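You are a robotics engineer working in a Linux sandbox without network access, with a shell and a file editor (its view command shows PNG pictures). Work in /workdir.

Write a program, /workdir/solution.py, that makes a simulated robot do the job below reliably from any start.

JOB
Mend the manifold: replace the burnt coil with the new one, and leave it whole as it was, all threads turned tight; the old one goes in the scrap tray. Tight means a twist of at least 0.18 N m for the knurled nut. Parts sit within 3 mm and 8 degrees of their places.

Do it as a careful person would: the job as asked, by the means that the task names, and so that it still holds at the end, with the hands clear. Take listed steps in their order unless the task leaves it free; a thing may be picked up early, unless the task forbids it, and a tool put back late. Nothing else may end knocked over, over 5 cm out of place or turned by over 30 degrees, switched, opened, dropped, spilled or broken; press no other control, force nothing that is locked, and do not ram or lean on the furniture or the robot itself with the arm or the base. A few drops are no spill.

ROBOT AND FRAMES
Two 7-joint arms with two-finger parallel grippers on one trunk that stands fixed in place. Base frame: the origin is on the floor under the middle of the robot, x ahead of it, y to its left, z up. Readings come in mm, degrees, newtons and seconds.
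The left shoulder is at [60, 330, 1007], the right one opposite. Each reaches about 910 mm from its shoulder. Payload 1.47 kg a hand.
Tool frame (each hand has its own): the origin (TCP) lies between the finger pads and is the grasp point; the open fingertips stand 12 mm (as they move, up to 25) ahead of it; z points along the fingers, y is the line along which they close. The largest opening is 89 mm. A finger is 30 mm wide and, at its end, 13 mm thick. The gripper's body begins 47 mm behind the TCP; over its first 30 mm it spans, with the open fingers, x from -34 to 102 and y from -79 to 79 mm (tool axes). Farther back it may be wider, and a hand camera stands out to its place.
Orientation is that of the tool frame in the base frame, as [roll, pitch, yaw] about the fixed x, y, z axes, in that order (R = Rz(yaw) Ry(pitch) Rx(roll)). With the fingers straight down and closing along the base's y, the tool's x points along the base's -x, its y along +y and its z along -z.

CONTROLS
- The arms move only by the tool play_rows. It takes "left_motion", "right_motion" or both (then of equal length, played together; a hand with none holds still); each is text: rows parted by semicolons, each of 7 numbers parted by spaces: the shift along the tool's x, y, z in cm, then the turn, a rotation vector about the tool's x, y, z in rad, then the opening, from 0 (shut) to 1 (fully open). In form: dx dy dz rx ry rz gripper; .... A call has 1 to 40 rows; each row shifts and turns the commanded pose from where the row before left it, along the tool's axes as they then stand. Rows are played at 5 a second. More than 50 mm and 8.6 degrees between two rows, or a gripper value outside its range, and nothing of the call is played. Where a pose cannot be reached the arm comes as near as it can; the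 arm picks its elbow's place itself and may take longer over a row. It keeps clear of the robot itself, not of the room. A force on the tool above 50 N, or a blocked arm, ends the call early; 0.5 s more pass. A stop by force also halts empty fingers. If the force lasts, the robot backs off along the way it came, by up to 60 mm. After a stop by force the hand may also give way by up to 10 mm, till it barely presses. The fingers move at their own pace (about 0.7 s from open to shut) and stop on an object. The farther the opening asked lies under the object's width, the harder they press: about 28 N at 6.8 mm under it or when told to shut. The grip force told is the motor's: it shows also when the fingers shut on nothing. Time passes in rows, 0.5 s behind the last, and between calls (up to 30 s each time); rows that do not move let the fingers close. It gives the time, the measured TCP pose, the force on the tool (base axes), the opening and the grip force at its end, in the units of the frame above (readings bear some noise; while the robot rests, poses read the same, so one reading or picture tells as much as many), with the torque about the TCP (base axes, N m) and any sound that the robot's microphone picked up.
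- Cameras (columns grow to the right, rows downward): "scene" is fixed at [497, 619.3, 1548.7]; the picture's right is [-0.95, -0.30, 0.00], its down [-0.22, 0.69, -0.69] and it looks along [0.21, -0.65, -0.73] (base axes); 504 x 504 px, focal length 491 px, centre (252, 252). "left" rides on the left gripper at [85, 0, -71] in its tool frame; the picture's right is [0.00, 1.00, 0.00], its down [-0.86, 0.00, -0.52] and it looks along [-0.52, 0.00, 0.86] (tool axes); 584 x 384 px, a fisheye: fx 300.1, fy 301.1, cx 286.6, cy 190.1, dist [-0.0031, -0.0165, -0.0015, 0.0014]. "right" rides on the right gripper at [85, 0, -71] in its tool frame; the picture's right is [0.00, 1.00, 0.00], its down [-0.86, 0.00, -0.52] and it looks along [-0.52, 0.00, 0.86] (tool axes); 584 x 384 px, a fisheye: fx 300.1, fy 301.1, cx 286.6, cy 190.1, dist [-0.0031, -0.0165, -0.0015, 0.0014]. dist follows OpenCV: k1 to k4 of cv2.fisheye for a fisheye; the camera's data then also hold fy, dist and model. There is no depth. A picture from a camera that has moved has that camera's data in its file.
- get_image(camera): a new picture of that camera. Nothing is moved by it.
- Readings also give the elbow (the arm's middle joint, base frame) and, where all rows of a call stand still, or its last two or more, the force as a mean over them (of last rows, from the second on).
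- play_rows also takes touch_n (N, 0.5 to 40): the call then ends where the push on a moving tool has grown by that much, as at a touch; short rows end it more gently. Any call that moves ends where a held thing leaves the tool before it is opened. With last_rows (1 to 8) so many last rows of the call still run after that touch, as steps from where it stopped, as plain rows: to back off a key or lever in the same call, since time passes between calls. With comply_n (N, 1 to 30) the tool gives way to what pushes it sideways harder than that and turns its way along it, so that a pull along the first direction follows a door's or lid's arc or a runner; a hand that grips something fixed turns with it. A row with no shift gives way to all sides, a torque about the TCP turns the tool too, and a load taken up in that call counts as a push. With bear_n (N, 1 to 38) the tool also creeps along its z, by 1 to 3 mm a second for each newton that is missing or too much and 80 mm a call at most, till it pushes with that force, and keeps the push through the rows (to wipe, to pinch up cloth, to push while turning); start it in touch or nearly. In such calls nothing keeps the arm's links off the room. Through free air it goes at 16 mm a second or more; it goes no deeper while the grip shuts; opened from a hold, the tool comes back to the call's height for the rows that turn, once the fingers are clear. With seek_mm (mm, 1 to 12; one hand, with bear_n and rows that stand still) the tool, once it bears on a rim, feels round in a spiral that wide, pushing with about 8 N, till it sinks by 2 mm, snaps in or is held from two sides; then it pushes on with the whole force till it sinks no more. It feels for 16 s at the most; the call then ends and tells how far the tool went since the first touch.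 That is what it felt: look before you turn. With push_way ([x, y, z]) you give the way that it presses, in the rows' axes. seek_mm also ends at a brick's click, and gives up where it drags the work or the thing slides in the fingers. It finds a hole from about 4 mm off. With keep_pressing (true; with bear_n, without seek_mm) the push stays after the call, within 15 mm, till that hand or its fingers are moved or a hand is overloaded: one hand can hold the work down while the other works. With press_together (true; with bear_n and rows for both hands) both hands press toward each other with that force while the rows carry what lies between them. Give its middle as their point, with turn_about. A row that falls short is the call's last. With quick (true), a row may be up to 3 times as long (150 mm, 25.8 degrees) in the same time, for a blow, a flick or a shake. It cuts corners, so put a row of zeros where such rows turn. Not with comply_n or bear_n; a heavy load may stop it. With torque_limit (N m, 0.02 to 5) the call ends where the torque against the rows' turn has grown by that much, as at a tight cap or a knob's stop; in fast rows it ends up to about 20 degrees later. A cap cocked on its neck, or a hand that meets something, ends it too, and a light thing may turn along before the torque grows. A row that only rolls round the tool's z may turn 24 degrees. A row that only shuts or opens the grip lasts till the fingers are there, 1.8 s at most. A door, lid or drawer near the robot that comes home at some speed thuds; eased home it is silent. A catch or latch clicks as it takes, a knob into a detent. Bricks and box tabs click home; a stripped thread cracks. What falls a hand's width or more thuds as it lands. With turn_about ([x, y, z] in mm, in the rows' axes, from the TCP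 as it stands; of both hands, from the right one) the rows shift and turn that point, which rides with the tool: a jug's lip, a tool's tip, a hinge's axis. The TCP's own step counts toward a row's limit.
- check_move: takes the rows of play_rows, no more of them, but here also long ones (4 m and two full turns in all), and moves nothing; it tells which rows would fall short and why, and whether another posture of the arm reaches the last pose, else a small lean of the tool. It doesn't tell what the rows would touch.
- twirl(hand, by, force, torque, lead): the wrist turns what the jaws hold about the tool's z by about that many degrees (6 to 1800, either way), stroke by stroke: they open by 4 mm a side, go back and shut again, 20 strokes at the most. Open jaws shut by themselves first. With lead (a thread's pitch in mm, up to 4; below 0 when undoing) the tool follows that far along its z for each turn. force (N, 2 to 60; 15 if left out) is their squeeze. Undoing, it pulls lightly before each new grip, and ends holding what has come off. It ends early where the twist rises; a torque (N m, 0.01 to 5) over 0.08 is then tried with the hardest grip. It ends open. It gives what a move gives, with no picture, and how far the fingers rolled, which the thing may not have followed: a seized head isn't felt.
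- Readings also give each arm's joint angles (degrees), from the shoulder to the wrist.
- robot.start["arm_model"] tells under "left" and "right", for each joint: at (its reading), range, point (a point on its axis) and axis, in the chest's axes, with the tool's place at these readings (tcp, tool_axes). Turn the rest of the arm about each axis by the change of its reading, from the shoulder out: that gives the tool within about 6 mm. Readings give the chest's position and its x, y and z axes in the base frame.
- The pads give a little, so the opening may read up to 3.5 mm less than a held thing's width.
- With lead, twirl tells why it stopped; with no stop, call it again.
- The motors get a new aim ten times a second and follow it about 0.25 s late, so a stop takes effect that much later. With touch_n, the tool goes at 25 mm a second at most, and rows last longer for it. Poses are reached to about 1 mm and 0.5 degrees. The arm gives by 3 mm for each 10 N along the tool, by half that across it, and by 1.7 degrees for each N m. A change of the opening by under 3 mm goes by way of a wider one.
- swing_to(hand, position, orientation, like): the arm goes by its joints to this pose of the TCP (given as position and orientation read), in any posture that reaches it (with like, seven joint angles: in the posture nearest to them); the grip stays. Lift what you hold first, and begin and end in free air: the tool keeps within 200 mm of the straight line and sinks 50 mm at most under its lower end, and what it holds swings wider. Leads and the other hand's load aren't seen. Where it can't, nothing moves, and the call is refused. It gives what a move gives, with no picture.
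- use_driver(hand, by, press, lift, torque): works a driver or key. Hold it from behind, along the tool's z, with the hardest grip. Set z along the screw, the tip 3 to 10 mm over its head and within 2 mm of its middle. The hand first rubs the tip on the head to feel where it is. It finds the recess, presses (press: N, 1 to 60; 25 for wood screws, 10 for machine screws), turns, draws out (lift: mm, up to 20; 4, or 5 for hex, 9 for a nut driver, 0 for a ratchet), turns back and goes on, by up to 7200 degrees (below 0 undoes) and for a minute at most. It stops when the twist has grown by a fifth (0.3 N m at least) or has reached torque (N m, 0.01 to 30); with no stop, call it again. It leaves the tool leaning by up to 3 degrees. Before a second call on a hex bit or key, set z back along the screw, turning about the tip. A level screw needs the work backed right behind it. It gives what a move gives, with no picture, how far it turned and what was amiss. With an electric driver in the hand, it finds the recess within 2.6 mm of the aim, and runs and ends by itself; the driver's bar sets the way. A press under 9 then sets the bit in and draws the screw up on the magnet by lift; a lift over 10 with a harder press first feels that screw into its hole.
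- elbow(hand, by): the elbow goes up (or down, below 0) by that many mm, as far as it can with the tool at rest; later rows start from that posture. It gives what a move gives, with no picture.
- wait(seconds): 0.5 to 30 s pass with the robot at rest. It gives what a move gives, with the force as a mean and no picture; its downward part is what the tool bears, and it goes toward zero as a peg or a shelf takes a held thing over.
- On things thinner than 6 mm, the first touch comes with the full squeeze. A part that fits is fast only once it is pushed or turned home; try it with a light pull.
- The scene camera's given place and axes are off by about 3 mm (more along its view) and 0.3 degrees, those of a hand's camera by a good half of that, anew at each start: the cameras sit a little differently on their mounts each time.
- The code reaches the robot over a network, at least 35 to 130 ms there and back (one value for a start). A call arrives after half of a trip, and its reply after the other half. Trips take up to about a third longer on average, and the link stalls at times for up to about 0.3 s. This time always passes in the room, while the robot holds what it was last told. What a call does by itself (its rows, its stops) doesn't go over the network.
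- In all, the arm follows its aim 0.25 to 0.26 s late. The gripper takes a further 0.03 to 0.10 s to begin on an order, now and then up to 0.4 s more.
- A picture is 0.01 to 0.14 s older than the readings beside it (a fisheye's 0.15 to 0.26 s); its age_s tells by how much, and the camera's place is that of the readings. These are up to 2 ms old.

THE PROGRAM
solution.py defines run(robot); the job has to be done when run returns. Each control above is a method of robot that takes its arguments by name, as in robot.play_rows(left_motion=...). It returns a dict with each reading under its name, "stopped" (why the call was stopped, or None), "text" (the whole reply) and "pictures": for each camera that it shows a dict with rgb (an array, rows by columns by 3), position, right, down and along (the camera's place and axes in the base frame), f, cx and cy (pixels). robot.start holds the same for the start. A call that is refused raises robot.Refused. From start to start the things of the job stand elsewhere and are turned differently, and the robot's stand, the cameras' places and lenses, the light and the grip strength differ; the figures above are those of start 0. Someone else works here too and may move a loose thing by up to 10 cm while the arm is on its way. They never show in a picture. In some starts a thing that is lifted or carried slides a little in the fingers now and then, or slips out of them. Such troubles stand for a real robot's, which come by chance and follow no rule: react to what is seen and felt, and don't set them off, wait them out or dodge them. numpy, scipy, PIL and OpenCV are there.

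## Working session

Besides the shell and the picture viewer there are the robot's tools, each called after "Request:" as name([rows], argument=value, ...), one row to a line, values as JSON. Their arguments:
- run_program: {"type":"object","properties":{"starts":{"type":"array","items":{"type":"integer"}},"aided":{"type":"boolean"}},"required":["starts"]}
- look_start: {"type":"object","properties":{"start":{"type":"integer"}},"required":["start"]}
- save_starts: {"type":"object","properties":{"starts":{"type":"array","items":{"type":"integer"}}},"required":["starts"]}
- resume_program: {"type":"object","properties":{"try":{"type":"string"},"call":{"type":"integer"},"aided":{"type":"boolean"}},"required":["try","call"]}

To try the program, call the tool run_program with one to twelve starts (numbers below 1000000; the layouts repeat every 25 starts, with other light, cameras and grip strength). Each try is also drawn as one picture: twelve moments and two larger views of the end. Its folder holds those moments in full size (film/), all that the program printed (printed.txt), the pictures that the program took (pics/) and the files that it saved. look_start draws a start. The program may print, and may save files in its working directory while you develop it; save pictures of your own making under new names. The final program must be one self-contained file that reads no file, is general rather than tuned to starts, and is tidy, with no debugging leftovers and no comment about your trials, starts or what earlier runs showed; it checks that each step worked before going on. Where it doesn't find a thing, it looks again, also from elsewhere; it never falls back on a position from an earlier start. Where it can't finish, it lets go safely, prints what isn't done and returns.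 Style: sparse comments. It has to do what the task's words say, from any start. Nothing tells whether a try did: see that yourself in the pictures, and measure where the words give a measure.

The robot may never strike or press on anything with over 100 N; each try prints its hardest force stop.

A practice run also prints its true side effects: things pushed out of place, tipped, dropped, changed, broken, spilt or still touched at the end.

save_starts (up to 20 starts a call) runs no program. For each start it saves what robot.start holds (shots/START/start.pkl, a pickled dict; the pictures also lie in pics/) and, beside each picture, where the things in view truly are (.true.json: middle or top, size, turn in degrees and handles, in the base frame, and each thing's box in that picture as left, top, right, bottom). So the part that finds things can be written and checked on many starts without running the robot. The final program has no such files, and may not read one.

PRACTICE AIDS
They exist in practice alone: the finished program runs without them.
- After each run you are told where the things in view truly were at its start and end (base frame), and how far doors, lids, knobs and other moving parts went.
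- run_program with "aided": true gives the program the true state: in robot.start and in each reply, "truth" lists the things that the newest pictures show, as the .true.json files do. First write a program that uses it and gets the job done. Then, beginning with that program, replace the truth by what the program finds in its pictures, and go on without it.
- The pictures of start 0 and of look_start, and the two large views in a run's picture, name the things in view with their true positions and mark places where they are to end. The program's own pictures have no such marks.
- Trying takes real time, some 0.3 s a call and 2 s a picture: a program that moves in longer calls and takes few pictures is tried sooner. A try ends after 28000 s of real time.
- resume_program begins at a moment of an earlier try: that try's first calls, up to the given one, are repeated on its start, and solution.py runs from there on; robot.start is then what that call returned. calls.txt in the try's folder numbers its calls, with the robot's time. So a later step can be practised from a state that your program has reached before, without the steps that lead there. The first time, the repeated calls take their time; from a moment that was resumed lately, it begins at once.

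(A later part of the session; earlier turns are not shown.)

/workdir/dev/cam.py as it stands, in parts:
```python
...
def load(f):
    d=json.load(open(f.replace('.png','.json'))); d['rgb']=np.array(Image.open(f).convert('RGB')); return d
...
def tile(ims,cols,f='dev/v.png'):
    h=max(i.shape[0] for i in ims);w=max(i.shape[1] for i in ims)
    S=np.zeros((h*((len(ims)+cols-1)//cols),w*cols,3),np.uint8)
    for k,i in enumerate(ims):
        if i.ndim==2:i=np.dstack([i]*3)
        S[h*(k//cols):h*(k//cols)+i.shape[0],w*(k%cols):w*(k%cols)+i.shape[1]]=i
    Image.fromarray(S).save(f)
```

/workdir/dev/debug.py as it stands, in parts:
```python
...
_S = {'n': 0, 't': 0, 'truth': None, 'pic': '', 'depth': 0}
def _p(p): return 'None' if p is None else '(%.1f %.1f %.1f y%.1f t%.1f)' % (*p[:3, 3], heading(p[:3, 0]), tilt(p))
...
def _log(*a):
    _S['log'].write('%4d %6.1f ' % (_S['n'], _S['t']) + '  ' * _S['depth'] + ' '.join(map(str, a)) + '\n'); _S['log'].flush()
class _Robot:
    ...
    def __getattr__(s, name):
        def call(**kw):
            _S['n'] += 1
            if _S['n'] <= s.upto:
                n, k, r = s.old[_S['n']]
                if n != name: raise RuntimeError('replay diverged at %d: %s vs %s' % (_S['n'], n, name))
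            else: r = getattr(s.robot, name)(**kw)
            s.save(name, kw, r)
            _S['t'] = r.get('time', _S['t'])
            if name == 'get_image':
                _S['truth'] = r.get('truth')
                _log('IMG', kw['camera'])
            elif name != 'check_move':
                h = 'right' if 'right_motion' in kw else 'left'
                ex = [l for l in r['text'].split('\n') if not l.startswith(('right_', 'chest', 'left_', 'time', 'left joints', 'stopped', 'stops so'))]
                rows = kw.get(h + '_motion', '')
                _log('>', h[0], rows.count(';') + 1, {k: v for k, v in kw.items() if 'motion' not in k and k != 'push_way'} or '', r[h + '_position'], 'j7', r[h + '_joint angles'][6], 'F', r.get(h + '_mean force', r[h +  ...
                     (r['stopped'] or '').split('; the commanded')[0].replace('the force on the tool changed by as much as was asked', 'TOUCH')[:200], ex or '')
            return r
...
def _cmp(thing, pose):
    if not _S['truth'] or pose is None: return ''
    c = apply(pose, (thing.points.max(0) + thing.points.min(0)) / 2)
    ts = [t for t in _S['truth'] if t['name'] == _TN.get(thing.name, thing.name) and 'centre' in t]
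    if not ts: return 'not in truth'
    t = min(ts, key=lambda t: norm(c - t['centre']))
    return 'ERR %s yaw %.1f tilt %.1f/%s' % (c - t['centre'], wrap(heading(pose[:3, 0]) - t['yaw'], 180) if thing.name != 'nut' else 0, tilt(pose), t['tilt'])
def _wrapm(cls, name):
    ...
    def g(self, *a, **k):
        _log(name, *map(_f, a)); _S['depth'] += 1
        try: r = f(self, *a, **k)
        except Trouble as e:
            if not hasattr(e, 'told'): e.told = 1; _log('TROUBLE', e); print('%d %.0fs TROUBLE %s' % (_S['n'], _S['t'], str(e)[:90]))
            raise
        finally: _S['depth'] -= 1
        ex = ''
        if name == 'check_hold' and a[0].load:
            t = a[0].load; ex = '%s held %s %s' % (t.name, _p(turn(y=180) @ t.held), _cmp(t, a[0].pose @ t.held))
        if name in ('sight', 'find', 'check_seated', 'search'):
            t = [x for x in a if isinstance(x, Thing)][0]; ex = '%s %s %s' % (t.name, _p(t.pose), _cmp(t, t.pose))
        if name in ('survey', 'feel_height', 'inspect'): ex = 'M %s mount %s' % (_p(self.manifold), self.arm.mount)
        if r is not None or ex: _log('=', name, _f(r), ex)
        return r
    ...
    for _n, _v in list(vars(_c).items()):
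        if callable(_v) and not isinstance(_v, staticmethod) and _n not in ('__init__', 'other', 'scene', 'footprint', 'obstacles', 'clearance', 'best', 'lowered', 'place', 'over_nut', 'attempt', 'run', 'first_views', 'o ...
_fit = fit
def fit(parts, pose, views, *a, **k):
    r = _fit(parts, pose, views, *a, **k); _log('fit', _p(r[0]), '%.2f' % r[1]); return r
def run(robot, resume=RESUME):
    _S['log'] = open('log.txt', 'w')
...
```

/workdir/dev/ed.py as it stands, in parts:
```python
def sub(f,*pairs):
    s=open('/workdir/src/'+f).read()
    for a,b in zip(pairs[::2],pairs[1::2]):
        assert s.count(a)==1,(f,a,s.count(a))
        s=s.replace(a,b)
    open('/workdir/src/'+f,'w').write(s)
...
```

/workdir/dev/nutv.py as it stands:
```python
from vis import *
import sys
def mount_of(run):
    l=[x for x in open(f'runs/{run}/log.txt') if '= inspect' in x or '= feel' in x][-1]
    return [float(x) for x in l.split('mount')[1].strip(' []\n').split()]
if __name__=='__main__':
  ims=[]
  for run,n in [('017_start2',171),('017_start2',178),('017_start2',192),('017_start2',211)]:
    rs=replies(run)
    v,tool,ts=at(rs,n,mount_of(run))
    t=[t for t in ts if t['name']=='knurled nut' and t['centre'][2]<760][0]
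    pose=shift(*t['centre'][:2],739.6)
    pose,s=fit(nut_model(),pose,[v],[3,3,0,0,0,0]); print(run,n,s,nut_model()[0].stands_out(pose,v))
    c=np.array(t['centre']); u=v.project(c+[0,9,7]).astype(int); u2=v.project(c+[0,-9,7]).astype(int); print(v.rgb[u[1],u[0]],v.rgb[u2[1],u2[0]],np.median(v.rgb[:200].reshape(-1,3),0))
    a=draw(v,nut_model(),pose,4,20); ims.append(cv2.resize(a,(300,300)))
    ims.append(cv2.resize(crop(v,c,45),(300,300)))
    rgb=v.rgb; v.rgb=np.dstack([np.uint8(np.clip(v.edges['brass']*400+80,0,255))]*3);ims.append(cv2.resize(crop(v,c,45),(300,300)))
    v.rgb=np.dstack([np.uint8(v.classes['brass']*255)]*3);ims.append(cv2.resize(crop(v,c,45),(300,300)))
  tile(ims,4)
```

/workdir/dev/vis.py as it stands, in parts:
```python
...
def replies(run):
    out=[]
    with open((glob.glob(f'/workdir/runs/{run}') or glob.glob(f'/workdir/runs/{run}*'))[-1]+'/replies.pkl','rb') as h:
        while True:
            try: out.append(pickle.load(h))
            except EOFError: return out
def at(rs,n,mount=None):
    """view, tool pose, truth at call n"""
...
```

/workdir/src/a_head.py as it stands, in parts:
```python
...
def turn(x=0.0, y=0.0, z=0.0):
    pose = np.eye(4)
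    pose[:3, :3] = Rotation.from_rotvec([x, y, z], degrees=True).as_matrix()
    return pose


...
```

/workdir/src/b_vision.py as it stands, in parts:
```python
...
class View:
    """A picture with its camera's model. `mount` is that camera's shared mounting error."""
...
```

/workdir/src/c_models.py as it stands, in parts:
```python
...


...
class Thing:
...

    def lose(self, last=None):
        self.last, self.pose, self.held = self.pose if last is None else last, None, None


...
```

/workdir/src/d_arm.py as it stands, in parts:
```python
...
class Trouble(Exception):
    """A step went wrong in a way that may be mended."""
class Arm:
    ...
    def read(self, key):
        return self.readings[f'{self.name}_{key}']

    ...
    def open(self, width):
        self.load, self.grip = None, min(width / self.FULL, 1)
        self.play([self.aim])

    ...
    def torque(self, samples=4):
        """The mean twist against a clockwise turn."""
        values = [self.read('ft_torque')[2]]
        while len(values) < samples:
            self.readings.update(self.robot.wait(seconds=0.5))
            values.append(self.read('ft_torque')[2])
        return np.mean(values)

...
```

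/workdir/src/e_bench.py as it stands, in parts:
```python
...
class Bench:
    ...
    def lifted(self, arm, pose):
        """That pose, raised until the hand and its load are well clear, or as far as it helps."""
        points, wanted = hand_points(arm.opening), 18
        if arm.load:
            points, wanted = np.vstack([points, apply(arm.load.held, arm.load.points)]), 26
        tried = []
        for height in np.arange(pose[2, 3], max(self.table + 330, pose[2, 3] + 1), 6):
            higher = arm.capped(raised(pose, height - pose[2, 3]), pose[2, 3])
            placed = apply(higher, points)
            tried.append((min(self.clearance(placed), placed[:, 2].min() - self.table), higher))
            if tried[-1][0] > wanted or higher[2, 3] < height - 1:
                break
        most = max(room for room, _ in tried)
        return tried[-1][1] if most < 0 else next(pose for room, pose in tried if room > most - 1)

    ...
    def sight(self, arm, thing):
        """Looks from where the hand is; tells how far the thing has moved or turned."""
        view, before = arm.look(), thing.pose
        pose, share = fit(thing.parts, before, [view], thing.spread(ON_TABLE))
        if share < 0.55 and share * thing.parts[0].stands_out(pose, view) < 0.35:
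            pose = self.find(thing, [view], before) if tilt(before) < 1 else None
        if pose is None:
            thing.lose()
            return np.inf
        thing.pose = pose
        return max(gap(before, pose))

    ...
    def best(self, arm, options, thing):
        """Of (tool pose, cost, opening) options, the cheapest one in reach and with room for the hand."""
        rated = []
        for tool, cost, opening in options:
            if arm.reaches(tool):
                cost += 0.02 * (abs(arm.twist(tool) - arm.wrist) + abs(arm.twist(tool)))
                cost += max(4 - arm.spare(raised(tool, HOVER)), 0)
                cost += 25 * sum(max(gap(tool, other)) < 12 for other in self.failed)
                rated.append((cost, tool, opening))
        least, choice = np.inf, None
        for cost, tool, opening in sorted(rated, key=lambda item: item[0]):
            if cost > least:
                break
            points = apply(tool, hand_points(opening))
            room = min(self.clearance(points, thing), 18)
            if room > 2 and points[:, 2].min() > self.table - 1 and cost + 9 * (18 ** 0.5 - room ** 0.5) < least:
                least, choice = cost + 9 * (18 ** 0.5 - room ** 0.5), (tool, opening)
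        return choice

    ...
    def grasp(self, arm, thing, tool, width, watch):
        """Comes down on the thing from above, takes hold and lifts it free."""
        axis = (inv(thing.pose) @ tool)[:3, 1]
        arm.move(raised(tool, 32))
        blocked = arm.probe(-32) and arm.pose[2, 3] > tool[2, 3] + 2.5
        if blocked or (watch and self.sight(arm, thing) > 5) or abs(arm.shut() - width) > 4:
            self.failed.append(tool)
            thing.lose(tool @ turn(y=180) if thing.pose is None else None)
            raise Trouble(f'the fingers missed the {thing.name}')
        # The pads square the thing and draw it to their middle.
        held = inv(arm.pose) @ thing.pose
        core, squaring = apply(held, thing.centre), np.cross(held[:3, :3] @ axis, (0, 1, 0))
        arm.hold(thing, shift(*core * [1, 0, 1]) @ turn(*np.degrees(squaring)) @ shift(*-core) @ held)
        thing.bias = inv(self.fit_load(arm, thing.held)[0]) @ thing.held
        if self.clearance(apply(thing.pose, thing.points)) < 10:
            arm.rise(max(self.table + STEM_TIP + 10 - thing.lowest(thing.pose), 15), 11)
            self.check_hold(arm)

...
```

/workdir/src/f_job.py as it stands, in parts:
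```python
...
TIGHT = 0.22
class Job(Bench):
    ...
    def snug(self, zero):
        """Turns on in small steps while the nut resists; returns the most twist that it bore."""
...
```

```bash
            self.grasp(hand, thing, thing.pose @ grip, opening - GRASP_ROOM, watch)
            if ready:
                return
            self.park(hand, arm)
        raise Trouble(f'the {thing.name} could not be taken up')

    @staticmethod
    def lowered(arm, tool, floor):
        """That tool pose, raised or sunk until the load or the fingers rest on the floor."""
        tips = apply(tool, tip_points(arm.opening))[:, 2].min()
        return raised(tool, floor - min(arm.load.lowest(tool @ arm.load.held), tips))

    def placings(self, arm, point, any_face=False):
        """Ways to put the load there; one that is not upright is turned toward it by whole faces."""
        thing = arm.load
        over = shift(*-thing.centre) @ inv(thing.held)
        over = turn(z=90 - heading(over[:3, 1])) @ over
        outward = heading(point - arm.shoulder)
        for pitch in range(-180, 180, 5):
            short = abs(wrap(pitch, 90))
            if short > thing.slack or not handy(turn(y=pitch) @ over):
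                continue
            faces = 0 if any_face else round(abs(pitch) / 90)
            for by in range(-180, 180, 15):
                yaw = heading(arm.aim[:3, 1]) - 90 + by
                tool = self.lowered(arm, shift(*point) @ turn(z=yaw) @ turn(y=pitch) @ over, point[2])
                top_out = np.sin(np.radians(pitch)) * np.cos(np.radians(yaw - outward))
                cost = 0.08 * abs(by) + 1.5 * short + 0.1 * abs(leaning(tool))
                yield tool, cost + (120 * faces + 30 * top_out if faces else 0), arm.opening + 16

    def release(self, arm, floor=None, rise=HOVER):
        """Lets go; a thing that may topple has to be looked for again."""
        thing = arm.load
        pose = arm.pose @ thing.held
        if tilt(pose) < 12 and floor is not None:
            thing.pose, thing.held = levelled(pose, floor), None
        else:
            thing.lose(pose)
        arm.open(arm.opening + 16)
        arm.rise(rise)

    def set_down(self, arm, tool, floor):
        """Lowers the load from over that tool pose; lets go only if it stands on that floor."""
        self.travel(arm, raised(tool, 32))
        touched = arm.probe(-50)
        self.check_hold(arm)
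        stands = touched and abs(self.lowered(arm, arm.pose, floor)[2, 3] - arm.pose[2, 3]) < 8
        if stands:
            self.release(arm, floor)
        return stands

    def free_places(self, arm, taker):
        """Places on the mat for the load, the best first."""
        thing, busy = arm.load, self.footprint(125, 70)
        for other in self.things:
            if other is not thing and other.pose is not None:
                busy |= norm(Ground.POINTS[..., :2] - other.pose[:2, 3], axis=-1) < other.radius
        edge, others = Ground.distance(~self.surface) - thing.radius, Ground.distance(busy) - thing.radius
        wanted = 100 if thing is self.hood else 70
        score = np.minimum(np.minimum(edge + wanted - 50, self.room - thing.radius), others)
        score = np.where((edge > 10) & (others > 20), np.minimum(score, wanted), -np.inf)
        score = score - 0.15 * norm(Ground.POINTS[..., :2] - arm.aim[:2, 3], axis=-1)
        for hand in (arm, taker):
            score[norm(Ground.POINTS[..., :2] - hand.shoulder[:2], axis=-1) > 670] = -np.inf
        while np.isfinite(score.max()):
            point, _ = Ground.peak(score)
            score[norm(Ground.POINTS - point, axis=-1) < 60] = -np.inf
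            yield point + self.table * UP

    def park(self, arm, taker=None):
        """Puts the load on a free part of the mat, where the taker's hand can get it back."""
        thing = arm.load
        plans = (self.best(arm, self.placings(arm, point), thing) for point in self.free_places(arm, taker or arm))
        for tool, _ in itertools.islice(filter(None, plans), 2):
            if self.set_down(arm, tool, self.table):
                return
        raise Trouble(f'the {thing.name} could not be set down')
E
cat > dev/tmp2.py <<'E'
from ed import *
sub('a_head.py','''def wrap(angle''','''def aligned(pose, like):
    """The pose, or the same turned half round, whichever faces more like the other."""
    return pose if pose[:3, 0] @ like[:3, 0] >= 0 else pose @ turn(z=180)


def wrap(angle''',"import itertools\n","import functools\nimport itertools\n")
sub('c_models.py','''def coil_body(''','''def tip_points(opening):
    return [(x, y * (opening / 2 + 4), fingertip(opening)) for x in (-15, 15) for y in (-1, 1)]


@functools.lru_cache(None)
def hand_points(opening):
    fingers = [block(*box, 9) for box in finger_boxes(opening)]
    return np.vstack(fingers + [block(*box, 19) for box in HAND_BOXES])


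def handy(tool):
    """Whether the hand's body and camera stay above the fingertips."""
    return -28 <= leaning(tool) <= 55 and abs(tool[2, 1]) < 0.55


def coil_body(''',
"MOUNT_SPREAD = np.array([2, 2, 2, 0.2, 0.2, 0.2])\n","MOUNT_SPREAD = np.array([2, 2, 2, 0.2, 0.2, 0.2])\nGRASP_ROOM = 22     # by which the fingers open wider than a thing\nANY_LEAN = range(-180, 180, 5)\n",
"    leans = range(-180, 180, 5)\n    sided","    leans = ANY_LEAN\n    sided")
sub('e_bench.py','BurntCoil.leans','ANY_LEAN',"for pitch in range(-180, 180, 5):","for pitch in ANY_LEAN:")
between('f_job.py','class Job(Bench)','    def first_views','class Job(Bench):\n')
sub('f_job.py',
'''            helper = self.other(self.arm)
            helper.move(helper.home)
''','',
"near = self.views_round(point, 250)","near = self.views_round(self.arm, point, 250)",
"[helper.look(), self.scene()]","[self.other(self.arm).look(), self.scene()]",
"            self.find(thing, views)\n","            thing.pose = self.find(thing, views)\n",
"plan = self.plan_grasp(arm, self.hood, [0])","plan = self.best(arm, self.grasps(self.hood, True), self.hood)",
"self.views_round(self.manifold[:3, 3], STEM_TIP + 55)","self.views_round(self.arm, self.manifold[:3, 3], STEM_TIP + 55)")
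between('f_job.py','    def lift_hood','    def inspect','''    def lift_hood(self):
        self.fetch(self.arm, self.hood)
        self.park(self.arm)

''')
between('f_job.py','    def undo_nut','    def start_nut','''    def take_nut(self):
        """Takes the nut in hand, from the stem by undoing it until a light pull lifts it."""
        arm, nut = self.arm, self.nut
        self.locate(nut)
        if not self.on_stem(nut):
            return self.fetch(arm, nut)
        rise = nut.pose[2, 3] - self.place(SEAT + COIL_HEIGHT)[2, 3]
        self.reach_nut(rise)
        for _ in range(16):
            self.regrip_nut(-WRIST_LIMIT, rise)
            gain = 2 * WRIST_LIMIT * THREAD_PITCH / 360
            arm.roll(2 * WRIST_LIMIT, gain)
            rise += gain
            nut.pose = self.place(SEAT + COIL_HEIGHT + rise)
            held = inv(arm.pose) @ nut.pose
            if not arm.probe(4, force=4):
                arm.hold(nut, held)
                arm.rise(18, 10)
                self.check_hold(arm)
                return
        nut.lose()
        raise Trouble('the nut does not come off')

    def undo_nut(self):
        self.take_nut()
        self.park(self.arm)

    def in_tray(self):
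        self.locate(self.old)
        self.locate(self.tray)
        x, y, z = apply(inv(self.tray.pose) @ self.old.pose, self.old.centre)
        return abs(x) < 50 and abs(y) < 35 and z < 30

    def plan_drop(self, arm):
        options = []
        for x, y in [(0, 0), (-20, 0), (20, 0), (0, -12), (0, 12)]:
            placings = self.placings(arm, apply(self.tray.pose, (x, y, TRAY_FLOOR)), any_face=True)
            options += [(tool, cost + 0.3 * np.hypot(x, y), opening) for tool, cost, opening in placings]
        return self.best(arm, options, self.old)

    def carry_to_tray(self, arm):
        """Sets the burnt coil in the tray, or where the other hand can take it there."""
        for _ in range(4):
            plan = self.plan_drop(arm)
            if plan is None:
                return self.park(arm, self.other(arm))
            self.travel(arm, arm.capped(raised(plan[0], 90), plan[0][2, 3]))
            moved = self.sight(arm, self.tray)
            if self.tray.pose is None:
                break
            if moved < 6 and self.set_down(arm, plan[0], self.table + TRAY_FLOOR):
                if self.sight(arm, self.tray) > 10:
                    self.old.lose()
                return None
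        raise Trouble('the tray cannot be got at')

    def scrap_coil(self):
        for _ in range(4):
            if self.in_tray():
                return
            nearest = min(self.arms, key=lambda arm: norm(self.tray.pose[:3, 3] - arm.shoulder))
            arm = self.arm if self.on_stem(self.old) else nearest
            self.fetch(arm, self.old)
            self.carry_to_tray(arm)
        raise Trouble('the burnt coil is not in the tray')

    def present(self, seat, height):
        """Holds the load level over its seat, allowing for how it sits in the fingers."""
        arm, thing = self.arm, self.arm.load
        self.travel(arm, raised(seat, height) @ inv(thing.held))
        for _ in range(4):
            if abs(arm.opening - arm.width) > 2.5:
                raise Trouble(f'the {thing.name} hangs askew')
            slid = self.check_hold(arm)
            arm.move(raised(seat, height) @ inv(thing.held), 10)
            if slid < 2.5:
                break

    def standing(self, seat):
        """How high the load is over its seat."""
        self.check_hold(self.arm)
        return (self.arm.pose @ self.arm.load.held)[2, 3] - seat[2, 3]

    def insert(self, thing, seat):
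        """Fetches the thing and lowers it on to its seat, feeling about where it catches."""
        arm = self.arm
        self.fetch(arm, thing)
        height = self.table + STEM_TIP + (9 if thing is self.hood else 14) - seat[2, 3]
        if abs(arm.twist(seat @ inv(thing.held))) > 120:
            seat = seat @ turn(z=180)
        for _ in range(4):
            self.present(seat, height)
            arm.probe(-height - 8, force=4)
            if self.standing(seat) > 2:
                arm.play([arm.aim] * 2, bear_n=8, seek_mm=5, push_way=list(-arm.aim[2, :3]))
                arm.probe(-height, force=4)
            left = self.standing(seat)
            if left < 2:
                self.release(arm, seat[2, 3], 45)
                return self.check_seated(thing, seat)
            arm.rise(height - left, 10)
        raise Trouble(f'the {thing.name} does not go home')

    def check_seated(self, thing, seat):
        """Looks from where the hand is and, if that leaves a doubt, from all round."""
        def sits(pose):
            distance, angle = gap(aligned(pose, seat), seat)
            return distance < 2.5 and (tilt(pose) if thing.round else angle) < 5

        pose, share = fit(thing.parts, seat, [self.arm.look()], thing.spread([0.5, 0.5, 3, 0, 0, 5]))
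        if share < 0.4 or not sits(pose):
            thing.lose(seat)
            self.locate(thing)
            if not sits(thing.pose):
                raise Trouble(f'the {thing.name} does not sit right')
        thing.pose = seat

''')
sub('f_job.py',
'''        self.fetch(arm, nut)
        self.travel(arm, self.over_nut(30))''','''        self.take_nut()
        self.travel(arm, self.over_nut(30))''',
"self.present(nut, [seat], 14)","self.present(seat, 14)",
"self.standing(nut, seat)","self.standing(seat)",
'''    def tighten_nut(self):
        arm, nut = self.arm, self.nut
''','''    def fit_nut(self):
        arm, nut = self.arm, self.nut
        self.start_nut()
''',
'''        if gap(arm.aim, self.over_nut(rise))[0] > 15:
            self.reach_nut(rise)
''','',
'''        if abs(arm.shut() - 25.5) > 2.5:
''','''        if abs(arm.shut() - 25.5) > 2.5:
            self.nut.lose()
''',
'''self.over_nut(rise + 2.5)[2, 3]:
''','''self.over_nut(rise + 2.5)[2, 3]:
            self.nut.lose()
''')
between('f_job.py','    def close_hood','def run(robot)','''    def make_safe(self):
        """Empties both hands and lifts them clear."""
        for arm in self.arms:
            try:
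                if arm.load:
                    self.park(arm)
            except Trouble:
                if arm.load:
                    arm.probe(-150)
                    self.release(arm)
            if self.room is not None and arm.aim[2, 3] < self.table + 240:
                if arm.opening > 5:
                    arm.open(arm.opening + 10)
                arm.rise(self.table + 240 - arm.aim[2, 3])

    def attempt(self, step):
        """Does a step, from a safe state again after each trouble; returns what stopped it, if anything."""
        why = None
        for _ in range(5):
            try:
                if why:
                    self.make_safe()
                return step()
            except (Trouble, self.robot.Refused) as trouble:
                why = str(trouble)
        return why

    def stand_back(self):
        self.make_safe()
        if self.room is not None:
            for arm in self.arms:
                self.go_home(arm)

    def run(self):
        steps = [
            ('find the manifold', self.survey),
            ('measure its height', self.feel_height),
            ('take the hood off', self.lift_hood),
            ('tell the burnt coil', self.inspect),
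            ('undo the nut', self.undo_nut),
            ('put the burnt coil in the tray', self.scrap_coil),
            ('fit the new coil', lambda: self.insert(self.new, self.place(SEAT))),
            ('fit and tighten the nut', self.fit_nut),
            ('put the hood back', lambda: self.insert(self.hood, raised(self.manifold, HOOD_SEAT))),
        ]
        undone, stuck = [], False
        for name, step in steps:
            why = 'not reached' if stuck else self.attempt(step)
            if why:
                undone.append(f'{name} ({why})')
                stuck = step != self.scrap_coil or self.on_stem(self.old)
        why = self.attempt(self.stand_back)
        undone += [f'take the hands clear ({why})'] * bool(why)
        print('Not done: ' + '; '.join(undone) + '.' if undone else 'The manifold is mended.')


''')
E
dev/py dev/tmp2.py; dev/build final; python3 -m pyflakes solution.py 2>/dev/null; sed -n '/def start_nut/,/def make_safe/p' src/f_job.py
```

```text
1496 solution.py
    def start_nut(self):
        """Sets the nut on the stem and turns it until a light pull shows that the thread holds."""
        arm, nut = self.arm, self.nut
        self.take_nut()
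        self.travel(arm, self.over_nut(30))
        for _ in range(3):
            arm.roll(WRIST_LIMIT - arm.wrist)
            seat = shift(*self.place(STEM_TIP)[:3, 3]) @ turn(z=heading((arm.aim @ nut.held)[:3, 0]))
            self.present(seat, 14)
            arm.probe(-26)
            if self.standing(seat) > -2:
                arm.play([arm.aim] * 2, bear_n=6, seek_mm=4, push_way=list(-arm.aim[2, :3]))
            start = inv(seat) @ arm.aim
            angles = np.linspace(0, -WRIST_LIMIT - arm.wrist, 40)[1:]
            arm.play([seat @ turn(z=angle) @ start for angle in angles], bear_n=3)
            height = (arm.pose @ nut.held)[2, 3] - self.table
            if arm.probe(4, force=4):
                nut.pose, nut.held = self.place(height), None
                return arm.open(37)
            arm.rise(14, 10)
        raise Trouble('the nut does not take the thread')

    def snug(self, zero):
        """Turns on in small steps while the nut resists; returns the most twist that it bore."""
        arm = self.arm
        twists, most = [], 0
        while len(twists) < 14 and most < TIGHT + 0.05 and arm.wrist > -WRIST_LIMIT - 15:
            arm.roll(-4)
            twists.append(arm.read('ft_torque')[2] - zero)
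            most = max(most, sum(twists[-3:]) / 3)
            if len(twists) == 4 and most < 0.06:
                break
        return most

    def fit_nut(self):
        arm, nut = self.arm, self.nut
        self.start_nut()
        seat = self.place(SEAT + COIL_HEIGHT)
        rise = max(nut.pose[2, 3] - seat[2, 3], 0)
        zero = arm.torque(4)
        for _ in range(16):
            self.regrip_nut(WRIST_LIMIT, rise)
            gain = min(2 * WRIST_LIMIT * THREAD_PITCH / 360, rise)
            met = arm.roll(-2 * WRIST_LIMIT, -gain, 23 if rise > 2 else 15, torque_limit=0.15)
            rise -= gain
            nut.pose = raised(seat, rise)
            if (met or arm.read('ft_torque')[2] - zero > 0.1) and self.snug(zero) > TIGHT:
                arm.open(40)
                arm.rise(30)
                return self.check_seated(nut, seat)
        raise Trouble('the nut does not get tight')

    def make_safe(self):
```

```bash
cd /workdir; cat > dev/tmp2.py <<'E'
from ed import *
sub('c_models.py','''    def lose(self, last=None):
        self.last, self.pose, self.held = self.pose if last is None else last, None, None
''','''    def lose(self, near=None):
        self.last = next(pose for pose in (near, self.pose, self.last) if pose is not None)
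        self.pose = self.held = None
''')
sub('e_bench.py',"thing.lose(tool @ turn(y=180) if thing.pose is None else None)","thing.lose()",
"hand_points(arm.opening), 18","hand_points(round(arm.opening)), 18",
"to_tray_placeholder" if 0 else "tool, hand_points(opening))","tool, hand_points(round(opening)))")
sub('f_job.py','''            if (met or arm.read('ft_torque')[2] - zero > 0.1) and self.snug(zero) > TIGHT:
''','''            met = met or arm.read('ft_torque')[2] - zero > 0.1
            if met and rise > 3.5 and arm.torque(4) - zero > 0.1:
                raise Trouble('the nut binds before it is home')
            if met and self.snug(zero) > TIGHT:
''')
s=open('/workdir/dev/debug.py').read()
a=s.index("not in ('__init__'"); b=s.index(" and not _n.startswith")
s=s[:a]+"not in ('__init__', 'other', 'scene', 'footprint', 'clearance', 'best', 'lowered', 'place', 'over_nut', 'attempt', 'run', 'first_views', 'fit_load', 'grasps', 'on_stem', 'lifted', 'in_view', 'hide_decoys', 'sightings', 'placings', 'free_places', 'go_home', 'watcher', 'views_round', 'standing')"+s[b:]
s=s.replace("""        if name in ('sight', 'find', 'check_seated', 'search'):
            t = [x for x in a if isinstance(x, Thing)][0]; ex = '%s %s %s' % (t.name, _p(t.pose), _cmp(t, t.pose))
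""","""        if name in ('sight', 'check_seated') or (name == 'locate' and r):
            t = [x for x in a if isinstance(x, Thing)][0]; ex = '%s %s %s' % (t.name, _p(t.pose), _cmp(t, t.pose))
            if name == 'locate': print('  found', ex)
        if name in ('find', 'recognise'): ex = '%s %s' % (a[0].name, _cmp(a[0], r))
""")
s=s.replace("        if r is not None or ex:","        if (r is not None and r is not False) or ex:")
s=s.replace("            else: r = getattr(s.robot, name)(**kw)\n","            else: r = _S.get('hook', lambda f, name, kw: f(**kw))(getattr(s.robot, name), name, kw)\n")
s=s.replace("""_fit = fit
def fit(parts, pose, views, *a, **k):
    r = _fit(parts, pose, views, *a, **k); _log('fit', _p(r[0]), '%.2f' % r[1]); return r
""","""_fit, _bfit = fit, best_fit
def fit(parts, pose, views, *a, **k):
    r = _fit(parts, pose, views, *a, **k)
    if not _S.get('inbest'): _log('fit', _p(r[0]), '%.2f' % r[1])
    return r
def best_fit(*a, **k):
    _S['inbest'] = 1; r = _bfit(*a, **k); _S['inbest'] = 0; _log('bestfit', _p(r[0]), '%.2f' % r[1]); return r
""")
open('/workdir/dev/debug.py','w').write(s)
E
dev/py dev/tmp2.py
cat > dev/drops.py <<'E'

# artificial drops: once per step, at a random row of the carry
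_D = {'step': None, 'left': None, 'rng': None}
DROP_STEPS = {0: 0, 1: 0, 2: 24, 3: 0, 4: 22, 5: 24, 6: 30, 7: 22, 8: 26}
_att = Job.attempt
def _attempt(self, step):
    if _D['rng'] is None: _D['rng'] = np.random.default_rng(int(np.asarray(self.robot.robot.start['pictures']['scene']['rgb']).sum()))
    _D['step'] = 0 if _D['step'] is None else _D['step'] + 1
    n = DROP_STEPS.get(_D['step'], 0)
    _D['left'] = int(_D['rng'].integers(3, n)) if n else None
    return _att(self, step)
Job.attempt = _attempt
def _hook(f, name, kw):
    if name != 'play_rows' or _D['left'] is None or len(kw) > 1: return f(**kw)
    key = next(iter(kw)); arm = _S['job'].arms[key.startswith('right')]
    rows = [r.split() for r in kw[key].split(';')]
    if not arm.load or len(rows) < 3: return f(**kw)
    if _D['left'] >= len(rows):
        _D['left'] -= len(rows); return f(**kw)
    i, _D['left'] = _D['left'], None
    rows = (rows + [['0'] * 7] * 6)[:min(i + 5, 40)]
    for r in rows[i:i + 2]: r[6] = '%.3f' % min((arm.width + 16) / 88.7, 1)
    f(**{key: '; '.join(' '.join(r) for r in rows)})
    r = f(**{key: '0 0 0 0 0 0 0'}); r['stopped'] = 'the held thing left the tool (test)'
    print('TEST DROP', arm.load.name, 'row', i, 'of', kw[key].count(';') + 1, r[arm.name + '_position'])
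    return r
_S['hook'] = _hook
E
EXP=dev/drops.py dev/build
```

```text
1625 solution.py
```

Request:
run_program(starts=[7,0], aided=true)

```text
start 7: the program ran to its end; ended at 657 s after 411 calls; force stops 0; side effects: none; picture: runs/019_start7/film.png
truly, at the start (base frame, mm): coil middle [675.0, 158.0, 812.0], turned -90.0 degrees; new coil middle [699.0, 398.0, 756.0], turned -61.0 degrees; coil middle [675.0, 42.0, 812.0], turned -90.0 degrees; clear hood middle [675.0, 100.0, 819.0], turned -90.0 degrees; knurled nut middle [675.0, 158.0, 834.0], turned -90.0 degrees; knurled nut middle [675.0, 100.0, 834.0], turned -90.0 degrees; knurled nut middle [675.0, 42.0, 834.0], turned -90.0 degrees; burnt coil middle [675.0, 100.0, 812.0], turned -90.0 degrees; scrap tray top [692.0, -147.0, 744.0], turned -109.0 degrees
truly, at the end (base frame, mm): coil middle [675.0, 158.0, 812.0], turned -90.0 degrees; new coil middle [699.0, 398.0, 756.0], turned -61.0 degrees; coil middle [675.0, 42.0, 812.0], turned -90.0 degrees; clear hood middle [645.0, 610.0, 795.0], turned -90.0 degrees; knurled nut middle [675.0, 158.0, 834.0], turned -90.0 degrees; knurled nut middle [664.0, 131.0, 802.0], turned 113.0 degrees; knurled nut middle [675.0, 42.0, 834.0], turned -90.0 degrees; burnt coil middle [675.0, 99.0, 812.0], turned -89.0 degrees; scrap tray top [692.0, -147.0, 744.0], turned -109.0 degrees
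TEST DROP hood row 7 of 8 [675.0, 104.2, 967.1]
28 43s TROUBLE the hood slipped out of the fingers
  found hood (674.7 114.2 767.0 y-90.1 t0.0) ERR [-0.33  0.23  0.46] yaw -0.1 tilt 0.0/2
TEST DROP nut row 3 of 14 [648.1, 227.0, 888.6]
234 408s TROUBLE the nut slipped out of the fingers
  found nut (668.7 132.3 806.6 y172.5 t138.4) ERR [ 0.47  0.27 -0.28] yaw 0.0 tilt 138.4/25
307 504s TROUBLE the nut cannot be got at
  found nut (664.0 134.2 794.9 y123.0 t22.5) ERR [ 0.03  0.67 -1.14] yaw 0.0 tilt 22.5/25
340 547s TROUBLE the nut cannot be got at
  found nut (663.6 134.2 794.5 y71.9 t22.7) ERR [-0.24  0.68 -1.48] yaw 0.0 tilt 22.7/25
373 595s TROUBLE the nut cannot be got at
  found nut (663.8 133.8 794.6 y126.4 t18.7) ERR [-0.05  0.74 -1.24] yaw 0.0 tilt 18.7/25
406 642s TROUBLE the nut cannot be got at
Not done: undo the nut (the nut cannot be got at); put the burnt coil in the tray (not reached); fit the new coil (not reached); fit and tighten the nut (not reached); put the hood back (not reached).
calls 409 time 657 cpu 126

start 0: the program crashed; ended at 1185 s after 696 calls; force stops 0; side effects: none; picture: runs/019_start0/film.png
truly, at the start (base frame, mm): coil middle [725.0, 208.0, 812.0], turned -90.0 degrees; new coil middle [578.0, 136.0, 756.0], turned -35.0 degrees; coil middle [725.0, 92.0, 812.0], turned -90.0 degrees; clear hood middle [725.0, 150.0, 819.0], turned -90.0 degrees; knurled nut middle [725.0, 208.0, 834.0], turned -90.0 degrees; knurled nut middle [725.0, 150.0, 834.0], turned -90.0 degrees; knurled nut middle [725.0, 92.0, 834.0], turned -90.0 degrees; burnt coil middle [725.0, 150.0, 812.0], turned -90.0 degrees; scrap tray top [603.0, -95.0, 744.0], turned -91.0 degrees; scrap tray middle [603.0, -95.0, 757.0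], turned -91.0 degrees
truly, at the end (base frame, mm): coil middle [725.0, 208.0, 812.0], turned -90.0 degrees; new coil middle [578.0, 136.0, 756.0], turned -35.0 degrees; coil middle [725.0, 92.0, 812.0], turned -90.0 degrees; clear hood middle [714.0, 399.0, 795.0], turned -83.0 degrees; knurled nut middle [725.0, 208.0, 834.0], turned -90.0 degrees; knurled nut middle [725.0, 150.0, 834.0], turned -90.0 degrees; knurled nut middle [725.0, 92.0, 834.0], turned -90.0 degrees; burnt coil middle [725.0, 150.0, 812.0], turned -90.0 degrees; scrap tray top [603.0, -95.0, 744.0], turned -91.0 degrees; scrap tray middle [603.0, -95.0, 757.0], turned -91.0 degrees
TEST DROP hood row 12 of 18 [713.3, 480.2, 893.4]
31 49s TROUBLE the hood slipped out of the fingers
197 335s TROUBLE the hood is nowhere to be seen
363 621s TROUBLE the hood is nowhere to be seen
529 903s TROUBLE the hood is nowhere to be seen
695 1185s TROUBLE the hood is nowhere to be seen
Traceback (most recent call last):
  File "solution.py", line 1597, in run
    job.run()
    ~~~~~~~^^
  File "solution.py", line 1490, in run
    why = 'not reached' if stuck else self.attempt(step)
                                      ~~~~~~~~~~~~^^^^^^
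  File "solution.py", line 1609, in _attempt
    return _att(self, step)
  File "solution.py", line 1465, in attempt
    return step()
  File "solution.py", line 1484, in <lambda>
    ('fit the new coil', lambda: self.insert(self.new, self.place(SEAT))),
                                                       ~~~~~~~~~~^^^^^^
  File "solution.py", line 790, in place
    return self.manifold @ shift(self.stem * STEM_PITCH, 0, height)
                                 ~~~~~~~~~~^~~~~~~~~~~~
TypeError: unsupported operand type(s) for *: 'NoneType' and 'int'
```

```bash
cd /workdir; W=170 dev/lg 019_start0 28 75 all | grep -v '^ *[0-9]* [0-9.]* > ' | head -40; grep -c . runs/019_start7/log.txt;  W=170 dev/lg 019_start7 28 60 all | grep -v '^ *[0-9]* [0-9.]* > ' | head -30
```

```text
 30 43.4 fit (724.8 150.6 851.2 y-90.3 t0.9) 0.72
 30 43.4 = check_hold 1.20 hood held (4.0 -0.3 -116.5 y-0.2 t0.3) ERR [-0.76 0.17 -0.25] yaw -0.3 tilt 0.4/0
 30 43.4 park left
 30 43.4 set_down left (712.0 480.6 856.1 y89.8 t179.7) 739.64
 31 48.9 TROUBLE the hood slipped out of the fingers
 31 48.9 make_safe
 32 50.5 lift_hood
 32 50.5 fetch left hood
 32 50.5 locate hood
 53 77.6 recognise hood . [928. 796. 889.64]
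 53 77.6 bestfit (856.8 867.2 889.7 y45.0 t90.0) 0.00
 53 77.6 bestfit (871.3 882.9 869.1 y51.2 t80.0) 0.06
 53 77.6 = recognise None hood 
 63 97.4 recognise hood . [664. 472. 997.64]
 63 97.4 bestfit (706.2 487.1 952.4 y-82.5 t17.1) 0.19
 63 97.4 bestfit (583.0 492.0 1035.9 y-84.3 t89.7) 0.12
 63 97.4 = recognise None hood 
 73 117.6 recognise hood . [1040. 792. 829.64]
 73 117.6 bestfit (969.6 862.4 829.6 y45.0 t90.0) 0.00
 73 117.6 bestfit (1005.2 831.4 914.5 y52.1 t148.2) 0.05
 73 117.6 = recognise None hood 
700
 28 42.9 TROUBLE the hood slipped out of the fingers
 28 42.9 make_safe
 29 43.7 lift_hood
 29 43.7 fetch left hood
 29 43.7 locate hood
 50 69.6 recognise hood . [624. 104. 997.57]
 50 69.6 bestfit (639.6 180.4 984.7 y-0.5 t87.4) 0.13
 50 69.6 bestfit (635.8 -16.6 974.2 y-1.0 t82.4) 0.07
 50 69.6 = recognise None hood 
 60 89.2 recognise hood . [ 700. 124. 1033.57]
 60 89.2 bestfit (630.5 160.0 984.6 y5.0 t58.9) 0.20
 60 89.2 bestfit (793.3 111.2 1087.9 y5.0 t121.5) 0.11
 60 89.2 = recognise None hood 
```

```bash
cd /workdir; cat >> dev/debug.py <<'E'
_vi = View.__init__
def _vinit(self, *a, **k): _vi(self, *a, **k); self.n = _S['n']
View.__init__ = _vinit
def _case(name):
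    f = getattr(Bench, name)
    def g(self, thing, views, *a):
        with open('cases.pkl', 'ab') as h:
            _pickle.dump(dict(kind=name, thing=thing.name, views=[(v.n, v.mount.copy()) for v in views], args=a, M=self.manifold, stem=self.stem, surface=np.packbits(self.surface), poses={t.name: t.pose for t in self.things}), h)
        return f(self, thing, views, *a)
    setattr(Bench, name, g)
_case('sightings'); _case('recognise')
E
grep -n IMG runs/019_start0/log.txt | sed -n 12,20p; grep -m1 '= feel' runs/019_start0/log.txt
cat > dev/tmp.py <<'E'
from vis import *
from nutv import mount_of
rs=replies('019_start0'); m=np.zeros(6)
ns=[n for n,(a,k,r) in enumerate(rs) if a=='get_image' and 32<n<45]; print(ns)
vs=[at(rs,n,m)[0] for n in ns]
ims=[cv2.resize(v.rgb,(584,384)) for v in vs]+[cv2.resize(np.dstack([v.classes['dark']*v.usable*255]*2+[v.fingers*255]).astype(np.uint8),(584,384)) for v in vs]
tile(ims,4)
E
dev/py dev/tmp.py
```

```text
88:  42   62.5       IMG left
89:  43   62.5       IMG scene
94:  47   69.3       IMG left
98:  50   73.5       IMG left
102:  53   77.6       IMG left
111:  57   89.0       IMG left
115:  60   93.3       IMG left
119:  63   97.4       IMG left
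128:  67  109.4       IMG left
  16   27.5 = feel_height None M (724.4 150.2 739.6 y-90.1 t0.0) mount [ 1.3   0.53  0.13 -0.14  0.03  0.  ]
[36, 39, 42, 43]
```

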